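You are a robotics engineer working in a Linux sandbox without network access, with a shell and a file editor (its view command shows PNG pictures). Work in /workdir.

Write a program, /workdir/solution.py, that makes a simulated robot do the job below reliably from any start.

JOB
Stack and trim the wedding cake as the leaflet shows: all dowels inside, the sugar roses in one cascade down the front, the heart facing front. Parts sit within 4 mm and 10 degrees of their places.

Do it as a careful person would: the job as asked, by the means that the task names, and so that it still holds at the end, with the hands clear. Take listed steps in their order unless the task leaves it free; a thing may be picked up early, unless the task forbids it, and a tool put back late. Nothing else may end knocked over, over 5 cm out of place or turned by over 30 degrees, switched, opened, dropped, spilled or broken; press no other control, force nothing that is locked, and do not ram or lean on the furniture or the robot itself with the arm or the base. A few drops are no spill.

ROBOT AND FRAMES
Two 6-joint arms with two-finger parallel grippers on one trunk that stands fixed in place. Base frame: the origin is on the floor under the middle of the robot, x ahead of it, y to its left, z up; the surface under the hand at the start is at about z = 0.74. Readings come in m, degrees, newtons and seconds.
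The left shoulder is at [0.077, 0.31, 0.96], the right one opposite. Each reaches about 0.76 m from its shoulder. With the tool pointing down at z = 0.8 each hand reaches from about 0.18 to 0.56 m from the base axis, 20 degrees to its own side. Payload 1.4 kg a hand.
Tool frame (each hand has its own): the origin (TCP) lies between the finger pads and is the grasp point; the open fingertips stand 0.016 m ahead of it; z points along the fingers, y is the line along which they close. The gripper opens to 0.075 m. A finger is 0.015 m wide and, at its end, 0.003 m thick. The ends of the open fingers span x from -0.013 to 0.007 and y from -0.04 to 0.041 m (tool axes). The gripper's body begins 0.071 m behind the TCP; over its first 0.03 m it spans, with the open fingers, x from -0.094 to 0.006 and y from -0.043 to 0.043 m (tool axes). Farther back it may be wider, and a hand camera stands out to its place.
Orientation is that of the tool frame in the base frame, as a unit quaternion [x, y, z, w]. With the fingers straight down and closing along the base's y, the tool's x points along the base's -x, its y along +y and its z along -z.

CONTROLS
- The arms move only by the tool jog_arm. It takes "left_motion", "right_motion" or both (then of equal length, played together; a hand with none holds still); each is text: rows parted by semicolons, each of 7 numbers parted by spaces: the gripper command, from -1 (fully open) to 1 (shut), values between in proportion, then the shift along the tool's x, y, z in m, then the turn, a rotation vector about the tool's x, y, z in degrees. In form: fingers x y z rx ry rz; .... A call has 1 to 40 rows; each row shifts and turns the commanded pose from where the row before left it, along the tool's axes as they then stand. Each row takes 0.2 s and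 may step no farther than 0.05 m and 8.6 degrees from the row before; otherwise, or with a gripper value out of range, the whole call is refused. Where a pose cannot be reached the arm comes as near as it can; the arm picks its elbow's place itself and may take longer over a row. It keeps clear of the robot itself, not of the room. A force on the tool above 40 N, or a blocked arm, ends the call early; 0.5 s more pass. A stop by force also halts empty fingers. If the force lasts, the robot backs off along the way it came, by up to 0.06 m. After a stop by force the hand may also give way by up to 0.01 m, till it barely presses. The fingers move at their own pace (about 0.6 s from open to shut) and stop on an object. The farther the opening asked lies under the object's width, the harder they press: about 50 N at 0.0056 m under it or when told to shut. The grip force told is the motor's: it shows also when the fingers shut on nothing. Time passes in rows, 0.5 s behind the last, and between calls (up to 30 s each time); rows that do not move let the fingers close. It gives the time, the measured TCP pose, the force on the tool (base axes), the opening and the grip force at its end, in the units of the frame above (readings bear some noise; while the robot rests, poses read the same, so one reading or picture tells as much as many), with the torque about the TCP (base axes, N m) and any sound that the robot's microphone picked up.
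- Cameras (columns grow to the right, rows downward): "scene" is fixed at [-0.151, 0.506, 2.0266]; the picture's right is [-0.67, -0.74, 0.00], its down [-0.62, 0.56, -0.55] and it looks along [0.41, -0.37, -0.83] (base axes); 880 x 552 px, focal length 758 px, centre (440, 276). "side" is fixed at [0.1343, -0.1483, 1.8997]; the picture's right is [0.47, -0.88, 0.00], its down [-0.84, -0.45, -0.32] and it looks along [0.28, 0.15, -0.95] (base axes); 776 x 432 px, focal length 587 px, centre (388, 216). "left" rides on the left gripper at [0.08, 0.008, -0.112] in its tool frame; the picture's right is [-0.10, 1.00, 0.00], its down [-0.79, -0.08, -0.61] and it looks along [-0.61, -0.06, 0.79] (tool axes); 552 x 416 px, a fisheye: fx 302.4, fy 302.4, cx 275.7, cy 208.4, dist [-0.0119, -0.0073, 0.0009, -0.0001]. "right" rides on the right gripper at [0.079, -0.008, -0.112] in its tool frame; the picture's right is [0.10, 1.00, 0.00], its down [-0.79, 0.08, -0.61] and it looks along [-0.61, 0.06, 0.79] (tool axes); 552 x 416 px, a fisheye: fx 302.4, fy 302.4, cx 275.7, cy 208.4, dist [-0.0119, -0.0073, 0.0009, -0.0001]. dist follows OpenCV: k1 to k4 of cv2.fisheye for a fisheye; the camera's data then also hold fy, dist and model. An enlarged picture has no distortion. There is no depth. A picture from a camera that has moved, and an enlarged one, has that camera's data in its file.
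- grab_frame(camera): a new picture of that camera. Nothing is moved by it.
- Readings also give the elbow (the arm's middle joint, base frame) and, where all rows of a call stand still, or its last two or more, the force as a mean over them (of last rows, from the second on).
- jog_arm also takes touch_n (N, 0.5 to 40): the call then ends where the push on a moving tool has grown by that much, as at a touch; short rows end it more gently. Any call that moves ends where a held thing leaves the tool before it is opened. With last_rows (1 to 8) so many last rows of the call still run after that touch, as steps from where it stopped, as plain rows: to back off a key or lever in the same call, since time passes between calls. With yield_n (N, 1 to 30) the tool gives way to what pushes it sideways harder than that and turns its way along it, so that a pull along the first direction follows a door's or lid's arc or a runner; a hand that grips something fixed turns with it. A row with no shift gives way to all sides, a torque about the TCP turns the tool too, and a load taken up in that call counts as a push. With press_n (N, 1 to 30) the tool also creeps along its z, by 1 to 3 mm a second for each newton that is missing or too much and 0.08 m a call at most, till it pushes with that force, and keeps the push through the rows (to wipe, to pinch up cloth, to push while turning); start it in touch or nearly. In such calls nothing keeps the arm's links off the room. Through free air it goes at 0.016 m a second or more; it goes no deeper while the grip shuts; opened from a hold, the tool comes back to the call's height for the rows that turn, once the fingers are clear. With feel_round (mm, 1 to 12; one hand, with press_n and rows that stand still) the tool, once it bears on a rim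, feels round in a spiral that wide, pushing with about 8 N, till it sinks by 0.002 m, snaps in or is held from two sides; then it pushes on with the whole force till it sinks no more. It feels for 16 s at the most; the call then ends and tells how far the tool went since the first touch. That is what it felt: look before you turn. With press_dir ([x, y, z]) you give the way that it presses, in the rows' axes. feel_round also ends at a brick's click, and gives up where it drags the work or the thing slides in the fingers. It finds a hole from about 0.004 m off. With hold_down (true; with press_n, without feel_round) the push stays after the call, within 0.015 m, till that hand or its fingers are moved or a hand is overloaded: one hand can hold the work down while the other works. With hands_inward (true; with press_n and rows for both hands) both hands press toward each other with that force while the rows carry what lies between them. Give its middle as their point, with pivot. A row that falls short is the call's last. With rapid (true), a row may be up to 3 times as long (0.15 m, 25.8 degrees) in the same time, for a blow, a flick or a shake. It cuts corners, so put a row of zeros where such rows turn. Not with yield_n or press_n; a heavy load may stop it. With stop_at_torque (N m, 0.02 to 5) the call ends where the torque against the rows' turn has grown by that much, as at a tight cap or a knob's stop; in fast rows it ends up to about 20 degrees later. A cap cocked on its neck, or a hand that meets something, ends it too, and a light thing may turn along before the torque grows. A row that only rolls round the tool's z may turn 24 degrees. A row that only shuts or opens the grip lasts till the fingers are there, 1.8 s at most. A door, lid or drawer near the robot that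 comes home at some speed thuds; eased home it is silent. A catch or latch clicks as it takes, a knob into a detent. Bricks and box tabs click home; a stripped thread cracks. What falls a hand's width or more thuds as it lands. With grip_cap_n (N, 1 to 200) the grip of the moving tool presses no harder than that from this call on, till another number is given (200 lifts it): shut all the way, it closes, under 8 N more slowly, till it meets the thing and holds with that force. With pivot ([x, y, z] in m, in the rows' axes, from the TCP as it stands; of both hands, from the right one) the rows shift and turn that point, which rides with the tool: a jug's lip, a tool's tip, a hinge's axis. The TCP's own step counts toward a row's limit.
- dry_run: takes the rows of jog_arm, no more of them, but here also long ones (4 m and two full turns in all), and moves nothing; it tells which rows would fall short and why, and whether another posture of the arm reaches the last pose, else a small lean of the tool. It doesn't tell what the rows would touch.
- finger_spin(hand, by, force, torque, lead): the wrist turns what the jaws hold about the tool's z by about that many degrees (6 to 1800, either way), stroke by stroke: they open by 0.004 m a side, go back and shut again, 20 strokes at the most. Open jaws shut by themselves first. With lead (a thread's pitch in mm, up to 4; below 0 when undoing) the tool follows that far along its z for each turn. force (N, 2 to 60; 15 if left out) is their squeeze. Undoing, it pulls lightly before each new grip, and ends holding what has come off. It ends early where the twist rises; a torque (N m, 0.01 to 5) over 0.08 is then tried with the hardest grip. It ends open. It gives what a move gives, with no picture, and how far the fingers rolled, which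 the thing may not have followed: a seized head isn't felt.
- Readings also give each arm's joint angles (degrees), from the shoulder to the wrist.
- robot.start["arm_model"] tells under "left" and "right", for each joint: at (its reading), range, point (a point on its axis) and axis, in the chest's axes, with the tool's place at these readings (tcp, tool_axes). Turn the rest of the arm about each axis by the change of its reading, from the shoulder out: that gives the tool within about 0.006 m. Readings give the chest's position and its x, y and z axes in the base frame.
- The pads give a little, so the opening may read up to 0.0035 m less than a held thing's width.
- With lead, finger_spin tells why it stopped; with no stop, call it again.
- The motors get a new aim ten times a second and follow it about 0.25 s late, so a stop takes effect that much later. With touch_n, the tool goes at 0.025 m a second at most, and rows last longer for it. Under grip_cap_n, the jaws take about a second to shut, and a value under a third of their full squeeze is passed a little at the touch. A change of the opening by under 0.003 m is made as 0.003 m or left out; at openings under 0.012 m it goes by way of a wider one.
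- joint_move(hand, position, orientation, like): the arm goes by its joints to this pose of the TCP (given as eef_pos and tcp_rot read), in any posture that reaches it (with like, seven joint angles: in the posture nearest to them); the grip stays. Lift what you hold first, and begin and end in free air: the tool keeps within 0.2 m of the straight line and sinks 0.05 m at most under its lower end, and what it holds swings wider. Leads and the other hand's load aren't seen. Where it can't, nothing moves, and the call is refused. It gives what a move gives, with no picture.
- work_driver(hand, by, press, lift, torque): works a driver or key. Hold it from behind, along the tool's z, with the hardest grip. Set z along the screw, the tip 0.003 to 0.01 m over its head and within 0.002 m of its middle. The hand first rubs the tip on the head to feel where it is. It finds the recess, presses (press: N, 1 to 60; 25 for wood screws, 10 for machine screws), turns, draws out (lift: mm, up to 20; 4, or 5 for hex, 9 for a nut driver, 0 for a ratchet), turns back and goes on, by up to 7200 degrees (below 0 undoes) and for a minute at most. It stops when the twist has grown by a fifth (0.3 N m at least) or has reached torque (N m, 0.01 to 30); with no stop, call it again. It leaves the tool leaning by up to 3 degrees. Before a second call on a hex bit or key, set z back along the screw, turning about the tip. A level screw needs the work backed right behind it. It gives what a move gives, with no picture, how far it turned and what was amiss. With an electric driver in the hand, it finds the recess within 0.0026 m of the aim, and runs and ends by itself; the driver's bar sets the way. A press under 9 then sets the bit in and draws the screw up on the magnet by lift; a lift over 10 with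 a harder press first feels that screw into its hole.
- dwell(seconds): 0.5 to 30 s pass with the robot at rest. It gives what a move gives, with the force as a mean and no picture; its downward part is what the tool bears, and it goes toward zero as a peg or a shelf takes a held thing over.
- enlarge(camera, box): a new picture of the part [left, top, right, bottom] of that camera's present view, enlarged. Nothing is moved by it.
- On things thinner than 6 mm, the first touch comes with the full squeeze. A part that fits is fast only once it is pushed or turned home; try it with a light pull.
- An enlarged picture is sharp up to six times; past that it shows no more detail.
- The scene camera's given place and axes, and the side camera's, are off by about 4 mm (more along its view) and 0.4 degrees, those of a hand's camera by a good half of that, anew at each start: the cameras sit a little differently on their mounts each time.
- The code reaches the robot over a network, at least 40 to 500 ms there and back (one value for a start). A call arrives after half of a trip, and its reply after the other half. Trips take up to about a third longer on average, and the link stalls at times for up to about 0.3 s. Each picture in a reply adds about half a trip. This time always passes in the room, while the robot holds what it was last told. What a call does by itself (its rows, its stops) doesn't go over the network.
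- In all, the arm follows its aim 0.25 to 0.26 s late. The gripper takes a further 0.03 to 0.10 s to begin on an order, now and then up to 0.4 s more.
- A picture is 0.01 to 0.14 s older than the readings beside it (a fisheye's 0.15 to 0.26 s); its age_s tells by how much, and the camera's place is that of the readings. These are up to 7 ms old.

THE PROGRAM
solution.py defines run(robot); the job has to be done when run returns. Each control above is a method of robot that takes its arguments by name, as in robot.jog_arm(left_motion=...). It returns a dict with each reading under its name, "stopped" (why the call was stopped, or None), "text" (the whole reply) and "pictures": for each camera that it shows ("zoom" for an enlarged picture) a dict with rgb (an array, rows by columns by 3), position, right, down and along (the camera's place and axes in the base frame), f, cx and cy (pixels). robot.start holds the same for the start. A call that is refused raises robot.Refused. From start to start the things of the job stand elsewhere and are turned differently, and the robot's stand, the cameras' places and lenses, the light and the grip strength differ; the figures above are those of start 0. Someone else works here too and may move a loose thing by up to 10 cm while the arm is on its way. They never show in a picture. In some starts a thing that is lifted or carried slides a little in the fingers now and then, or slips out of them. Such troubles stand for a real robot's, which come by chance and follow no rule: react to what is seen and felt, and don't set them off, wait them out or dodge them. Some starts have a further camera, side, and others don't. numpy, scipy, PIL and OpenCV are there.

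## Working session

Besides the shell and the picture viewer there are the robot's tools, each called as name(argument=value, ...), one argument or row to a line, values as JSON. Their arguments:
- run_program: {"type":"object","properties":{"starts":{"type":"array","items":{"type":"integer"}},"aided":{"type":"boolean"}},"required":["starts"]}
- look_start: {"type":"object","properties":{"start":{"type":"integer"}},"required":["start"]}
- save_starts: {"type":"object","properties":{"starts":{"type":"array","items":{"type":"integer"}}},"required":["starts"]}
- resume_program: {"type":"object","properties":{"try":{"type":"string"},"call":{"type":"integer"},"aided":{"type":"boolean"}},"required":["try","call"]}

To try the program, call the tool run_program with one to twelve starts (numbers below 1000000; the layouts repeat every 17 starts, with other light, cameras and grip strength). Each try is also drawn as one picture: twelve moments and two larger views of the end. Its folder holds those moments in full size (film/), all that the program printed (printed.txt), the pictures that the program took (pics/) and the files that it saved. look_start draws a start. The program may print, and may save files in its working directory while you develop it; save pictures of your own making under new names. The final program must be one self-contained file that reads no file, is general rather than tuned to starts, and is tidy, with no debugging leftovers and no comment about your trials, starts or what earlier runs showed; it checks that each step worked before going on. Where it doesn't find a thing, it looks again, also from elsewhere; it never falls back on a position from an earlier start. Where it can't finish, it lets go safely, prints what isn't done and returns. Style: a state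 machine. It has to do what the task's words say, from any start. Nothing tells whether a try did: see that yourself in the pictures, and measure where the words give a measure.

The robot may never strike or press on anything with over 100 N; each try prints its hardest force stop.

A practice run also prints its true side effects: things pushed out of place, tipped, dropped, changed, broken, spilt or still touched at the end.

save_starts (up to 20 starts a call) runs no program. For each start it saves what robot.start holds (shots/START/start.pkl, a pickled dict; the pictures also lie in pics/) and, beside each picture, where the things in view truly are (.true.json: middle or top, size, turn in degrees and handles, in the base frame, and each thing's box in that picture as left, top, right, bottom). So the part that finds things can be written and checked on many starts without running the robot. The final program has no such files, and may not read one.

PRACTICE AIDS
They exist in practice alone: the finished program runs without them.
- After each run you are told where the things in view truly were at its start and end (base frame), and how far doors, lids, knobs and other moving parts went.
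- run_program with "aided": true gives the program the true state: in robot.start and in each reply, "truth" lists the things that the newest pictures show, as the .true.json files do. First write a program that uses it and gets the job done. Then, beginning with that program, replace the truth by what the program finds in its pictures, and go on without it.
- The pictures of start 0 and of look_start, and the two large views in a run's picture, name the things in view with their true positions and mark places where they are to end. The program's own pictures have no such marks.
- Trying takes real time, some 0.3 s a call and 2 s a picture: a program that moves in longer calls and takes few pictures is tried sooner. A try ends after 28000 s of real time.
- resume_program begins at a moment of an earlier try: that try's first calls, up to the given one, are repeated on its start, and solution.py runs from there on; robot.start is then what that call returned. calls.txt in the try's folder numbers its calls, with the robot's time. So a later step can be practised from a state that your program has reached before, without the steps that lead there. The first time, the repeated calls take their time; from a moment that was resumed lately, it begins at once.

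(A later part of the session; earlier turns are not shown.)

run_program(
  starts=[104,105,106,107],
)

```text
start 104: the program ran to its end; ended at 140 s after 90 calls; force stops 0; side effects: none; picture: runs/030_start104/film.png
truly, at the start (base frame, m): long dowel middle [0.616, 0.224, 0.786], turned -100.0 degrees; long dowel middle [0.607, 0.175, 0.786], turned -100.0 degrees; long dowel middle [0.598, 0.126, 0.786], turned -100.0 degrees; long dowel middle [0.589, 0.077, 0.786], turned -100.0 degrees; medium cake tier middle [0.36, 0.12, 0.786], turned -84.0 degrees; short dowel middle [0.562, 0.208, 0.777], turned -100.0 degrees; short dowel middle [0.554, 0.159, 0.777], turned -100.0 degrees; short dowel middle [0.545, 0.11, 0.777], turned -100.0 degrees; small cake tier middle [0.315, -0.431, 0.78], turned -31.0 degrees; blue sugar rose middle [0.529, -0.319, 0.775], turned -115.0 degrees; pink sugar rose middle [0.504, -0.373, 0.775], turned -115.0 degrees; blue sugar rose middle [0.478, -0.427, 0.775], turned -115.0 degrees; pink sugar rose middle [0.468, -0.323, 0.775], turned -115.0 degrees; blue sugar rose middle [0.442, -0.377, 0.775], turned -115.0 degrees; heart topper middle [0.588, -0.499, 0.78], turned 169.0 degrees; large cake tier middle [0.45, -0.1, 0.81], turned -90.0 degrees
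truly, at the end (base frame, m): long dowel middle [0.616, 0.224, 0.786], turned -100.0 degrees; long dowel middle [0.607, 0.175, 0.786], turned -100.0 degrees; long dowel middle [0.598, 0.126, 0.786], turned -100.0 degrees; long dowel middle [0.589, 0.077, 0.786], turned -100.0 degrees; medium cake tier middle [0.355, 0.113, 0.786], turned -82.0 degrees; short dowel middle [0.562, 0.208, 0.777], turned -100.0 degrees; short dowel middle [0.554, 0.159, 0.777], turned -100.0 degrees; short dowel middle [0.545, 0.11, 0.777], turned -100.0 degrees; small cake tier middle [0.303, -0.439, 0.78], turned -31.0 degrees; blue sugar rose middle [0.529, -0.319, 0.775], turned -115.0 degrees; pink sugar rose middle [0.504, -0.373, 0.775], turned -115.0 degrees; blue sugar rose middle [0.478, -0.427, 0.775], turned -115.0 degrees; pink sugar rose middle [0.468, -0.323, 0.775], turned -115.0 degrees; blue sugar rose middle [0.442, -0.377, 0.775], turned -115.0 degrees; heart topper middle [0.588, -0.499, 0.78], turned 169.0 degrees; sugar flower block middle [0.48, -0.361, 0.754], turned -115.0 degrees

start 105: the program ran to its end; ended at 174 s after 96 calls; force stops 0; side effects: none; picture: runs/030_start105/film.png
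truly, at the start (base frame, m): long dowel middle [0.512, 0.267, 0.786], turned -76.0 degrees; long dowel middle [0.524, 0.219, 0.786], turned -76.0 degrees; long dowel middle [0.535, 0.17, 0.786], turned -76.0 degrees; long dowel middle [0.547, 0.122, 0.786], turned -76.0 degrees; medium cake tier middle [0.3, 0.215, 0.786], turned 161.0 degrees; short dowel middle [0.469, 0.231, 0.777], turned -76.0 degrees; short dowel middle [0.481, 0.183, 0.777], turned -76.0 degrees; short dowel middle [0.493, 0.134, 0.777], turned -76.0 degrees; small cake tier middle [0.364, -0.358, 0.78], turned 102.0 degrees; blue sugar rose middle [0.545, -0.265, 0.775], turned -81.0 degrees; pink sugar rose middle [0.555, -0.324, 0.775], turned -81.0 degrees; blue sugar rose middle [0.565, -0.383, 0.775], turned -81.0 degrees; pink sugar rose middle [0.497, -0.303, 0.775], turned -81.0 degrees; blue sugar rose middle [0.507, -0.362, 0.775], turned -81.0 degrees; heart topper middle [0.504, -0.502, 0.78], turned -68.0 degrees; sugar flower block middle [0.528, -0.328, 0.754], turned -81.0 degrees
truly, at the end (base frame, m): long dowel middle [0.512, 0.267, 0.786], turned -76.0 degrees; long dowel middle [0.524, 0.219, 0.786], turned -76.0 degrees; long dowel middle [0.535, 0.17, 0.786], turned -76.0 degrees; long dowel middle [0.547, 0.122, 0.786], turned -76.0 degrees; medium cake tier middle [0.3, 0.215, 0.786], turned 161.0 degrees; short dowel middle [0.469, 0.231, 0.777], turned -76.0 degrees; short dowel middle [0.481, 0.183, 0.777], turned -76.0 degrees; short dowel middle [0.493, 0.134, 0.777], turned -76.0 degrees; small cake tier middle [0.352, -0.362, 0.78], turned 104.0 degrees; blue sugar rose middle [0.545, -0.265, 0.775], turned -81.0 degrees; pink sugar rose middle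 [0.555, -0.324, 0.775], turned -81.0 degrees; blue sugar rose middle [0.565, -0.383, 0.775], turned -81.0 degrees; pink sugar rose middle [0.497, -0.303, 0.775], turned -81.0 degrees; blue sugar rose middle [0.507, -0.362, 0.775], turned -81.0 degrees; heart topper middle [0.504, -0.502, 0.78], turned -68.0 degrees; sugar flower block middle [0.528, -0.328, 0.754], turned -81.0 degrees

start 106: the program ran to its end; ended at 189 s after 99 calls; force stops 0; side effects: tier middle broken; picture: runs/030_start106/film.png
truly, at the start (base frame, m): long dowel middle [0.618, 0.209, 0.786], turned -101.0 degrees; long dowel middle [0.609, 0.16, 0.786], turned -101.0 degrees; long dowel middle [0.6, 0.111, 0.786], turned -101.0 degrees; long dowel middle [0.591, 0.062, 0.786], turned -101.0 degrees; medium cake tier middle [0.323, 0.122, 0.786], turned -16.0 degrees; short dowel middle [0.565, 0.194, 0.777], turned -101.0 degrees; short dowel middle [0.555, 0.144, 0.777], turned -101.0 degrees; short dowel middle [0.546, 0.095, 0.777], turned -101.0 degrees; small cake tier middle [0.505, -0.52, 0.78], turned -160.0 degrees; blue sugar rose middle [0.447, -0.273, 0.775], turned -99.0 degrees; pink sugar rose middle [0.438, -0.332, 0.775], turned -99.0 degrees; blue sugar rose middle [0.429, -0.392, 0.775], turned -99.0 degrees; pink sugar rose middle [0.389, -0.295, 0.775], turned -99.0 degrees; blue sugar rose middle [0.38, -0.354, 0.775], turned -99.0 degrees; heart topper middle [0.602, -0.362, 0.78], turned -16.0 degrees; sugar flower block middle [0.412, -0.328, 0.754], turned -99.0 degrees
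truly, at the end (base frame, m): long dowel middle [0.618, 0.209, 0.786], turned -101.0 degrees; long dowel middle [0.609, 0.16, 0.786], turned -101.0 degrees; long dowel middle [0.6, 0.111, 0.786], turned -101.0 degrees; long dowel middle [0.591, 0.062, 0.786], turned -101.0 degrees; medium cake tier middle [0.327, 0.121, 0.786], turned -17.0 degrees; short dowel middle [0.565, 0.194, 0.777], turned -101.0 degrees; short dowel middle [0.555, 0.144, 0.777], turned -101.0 degrees; short dowel middle [0.546, 0.095, 0.777], turned -101.0 degrees; small cake tier middle [0.507, -0.53, 0.78], turned -160.0 degrees; blue sugar rose middle [0.447, -0.273, 0.775], turned -99.0 degrees; pink sugar rose middle [0.438, -0.332, 0.775], turned -99.0 degrees; blue sugar rose middle [0.429, -0.392, 0.775], turned -99.0 degrees; pink sugar rose middle [0.389, -0.295, 0.775], turned -99.0 degrees; blue sugar rose middle [0.38, -0.354, 0.775], turned -99.0 degrees; heart topper middle [0.602, -0.362, 0.78], turned -16.0 degrees; sugar flower block middle [0.412, -0.328, 0.754], turned -99.0 degrees

start 107: the program ran to its end; ended at 168 s after 95 calls; force stops 0; side effects: none; picture: runs/030_start107/film.png
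truly, at the start (base frame, m): long dowel middle [0.589, 0.253, 0.786], turned -88.0 degrees; long dowel middle [0.59, 0.203, 0.786], turned -88.0 degrees; long dowel middle [0.592, 0.153, 0.786], turned -88.0 degrees; long dowel middle [0.593, 0.103, 0.786], turned -88.0 degrees; medium cake tier middle [0.38, 0.254, 0.786], turned -130.0 degrees; short dowel middle [0.54, 0.227, 0.777], turned -88.0 degrees; short dowel middle [0.541, 0.177, 0.777], turned -88.0 degrees; short dowel middle [0.542, 0.127, 0.777], turned -88.0 degrees; small cake tier middle [0.309, -0.436, 0.78], turned -84.0 degrees; blue sugar rose middle [0.591, -0.295, 0.775], turned -104.0 degrees; pink sugar rose middle [0.576, -0.353, 0.775], turned -104.0 degrees; blue sugar rose middle [0.561, -0.411, 0.775], turned -104.0 degrees; pink sugar rose middle [0.531, -0.31, 0.775], turned -104.0 degrees; blue sugar rose middle [0.516, -0.368, 0.775], turned -104.0 degrees; heart topper middle [0.384, -0.337, 0.78], turned -122.0 degrees; sugar flower block middle [0.55, -0.346, 0.754], turned -104.0 degrees
truly, at the end (base frame, m): long dowel middle [0.589, 0.253, 0.786], turned -88.0 degrees; long dowel middle [0.59, 0.203, 0.786], turned -88.0 degrees; long dowel middle [0.592, 0.153, 0.786], turned -88.0 degrees; long dowel middle [0.593, 0.103, 0.786], turned -88.0 degrees; medium cake tier middle [0.374, 0.252, 0.786], turned -130.0 degrees; short dowel middle [0.54, 0.227, 0.777], turned -88.0 degrees; short dowel middle [0.541, 0.177, 0.777], turned -88.0 degrees; short dowel middle [0.542, 0.127, 0.777], turned -88.0 degrees; small cake tier middle [0.313, -0.433, 0.78], turned -83.0 degrees; blue sugar rose middle [0.591, -0.295, 0.775], turned -104.0 degrees; pink sugar rose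 middle [0.576, -0.353, 0.775], turned -104.0 degrees; blue sugar rose middle [0.561, -0.411, 0.775], turned -104.0 degrees; pink sugar rose middle [0.531, -0.31, 0.775], turned -104.0 degrees; blue sugar rose middle [0.516, -0.368, 0.775], turned -104.0 degrees; heart topper middle [0.384, -0.337, 0.78], turned -122.0 degrees; sugar flower block middle [0.55, -0.346, 0.754], turned -104.0 degrees
```

```bash
cd /workdir && for s in 104 105 106 107; do grep -h "\] R \|\] start" runs/030_start$s/log.txt | sed 's/^[^]]*\] //; s/^R //; s/cap //; s/ w / /; s/ sq / /; s/ lean / /' | tr '\n' '|'; echo; echo; done
```

```text
start 104|medium tier 13.4|5.0 16.3 15.4 f 20.6|6.0 15.4 15.4 f 2.4|7.0 14.9 14.9 f 3.7|8.0 14.9 14.9 f 3.4|9.0 14.4 13.9 f 6.4|9.5 13.9 13.9 f 6.5|10.0 13.9 13.9 f 6.4|10.5 13.9 13.9 f 5.8|11.0 13.4 13.2 f 7.7|lift t 51 13.2 0.778 z 17.6 31.2|the medium tier has slipped out of the fingers|small tier 13.7|5.0 14.9 14.2 f 4.6|6.0 14.2 14.2 f 4.8|7.0 14.2 14.2 f 4.1|8.0 14.2 14.2 f 3.8|9.0 13.4 13.4 f 8.3|lift t 86 13.4 0.809 z 19.2 28.0|up t 89 13.4 0.809 z 19.2 28.1|turn t 92 13.4 0.809 z 19.2 28.0|wait t 108 13.4 0.809 z 19.2 28.0|down t 110 13.4 0.809 z 19.2 28.1|resid 1.005 q 0.95|resid 1.006 q 0.95|

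start 105|medium tier 14.0|the fingers do not get around the medium tier|small tier 13.1|5.0 16.1 14.6 f 3.9|6.0 14.6 14.6 f 3.6|7.0 14.6 14.6 f 3.7|8.0 13.9 13.7 f 6.1|9.0 13.7 13.7 f 6.3|10.0 13.3 13.2 f 7.3|10.5 13.2 13.2 f 7.3|11.0 13.2 13.2 f 7.6|11.5 12.9 12.7 f 8.4|lift t 111 12.7 0.776 z 23.7 28.2|up t 115 12.7 0.776 z 23.6 28.3|turn t 119 12.7 0.776 z 23.6 28.3|wait t 136 12.7 0.776 z 23.6 28.3|down t 139 12.7 0.777 z 23.7 28.3|resid 0.972 q 0.94|resid 0.973 q 0.94|

start 106|medium tier 12.8|5.0 16.3 15.3 f 2.4|6.0 15.3 15.3 f 2.3|7.0 15.0 15.0 f 3.0|8.0 14.6 14.6 f 3.8|9.0 13.9 13.6 f 6.4|10.0 13.6 13.6 f 6.4|11.0 13.3 13.3 f 8.3|11.5 13.3 13.3 f 8.1|12.0 13.3 13.3 f 8.1|12.5 12.9 12.9 f 9.1|13.0 12.9 12.9 f 8.6|13.5 12.2 11.9 f 11.2|lift t 60 11.9 0.706 z 18.4 28.2|up t 62 11.6 0.704 z 18.4 28.2|turn t 66 11.6 0.704 z 18.8 28.2|wait t 82 11.6 0.704 z 19.9 28.1|down t 84 11.6 0.704 z 20.2 28.1|resid 0.902 q 0.96|resid 0.902 q 0.95|small tier 14.8|5.0 16.0 14.3 f 3.0|lift t 133 14.6 0.866 z 19.5 32.0|up t 136 14.6 0.867 z 19.6 32.2|turn t 139 14.6 0.867 z 19.6 32.2|wait t 155 14.6 0.867 z 19.6 32.2|down t 157 14.6 0.867 z 19.6 32.0|resid 1.004 q 0.96|resid 1.004 q 0.96|

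start 107|medium tier 13.1|5.0 16.4 15.4 f 2.5|6.0 15.4 15.4 f 2.2|7.0 15.1 14.9 f 3.5|8.0 14.2 14.0 f 5.2|9.0 14.0 14.0 f 6.3|10.0 13.6 13.4 f 7.0|10.5 13.3 13.3 f 7.4|11.0 13.3 13.3 f 7.0|11.5 13.1 12.8 f 8.4|lift t 45 12.7 0.759 z 18.6 27.7|up t 47 12.7 0.760 z 18.9 27.7|turn t 50 12.7 0.758 z 19.3 27.6|wait t 66 12.7 0.758 z 21.2 27.6|down t 68 12.7 0.758 z 21.4 27.6|resid 0.944 q 0.97|resid 0.943 q 0.98|small tier 13.4|5.0 16.6 13.4 f 4.3|lift t 115 13.7 0.824 z 18.7 27.8|up t 117 13.7 0.825 z 18.9 28.0|turn t 120 13.7 0.825 z 19.1 28.2|wait t 136 13.7 0.825 z 19.8 28.2|down t 138 13.7 0.825 z 19.9 27.9|resid 0.995 q 0.96|resid 0.996 q 0.95|
```

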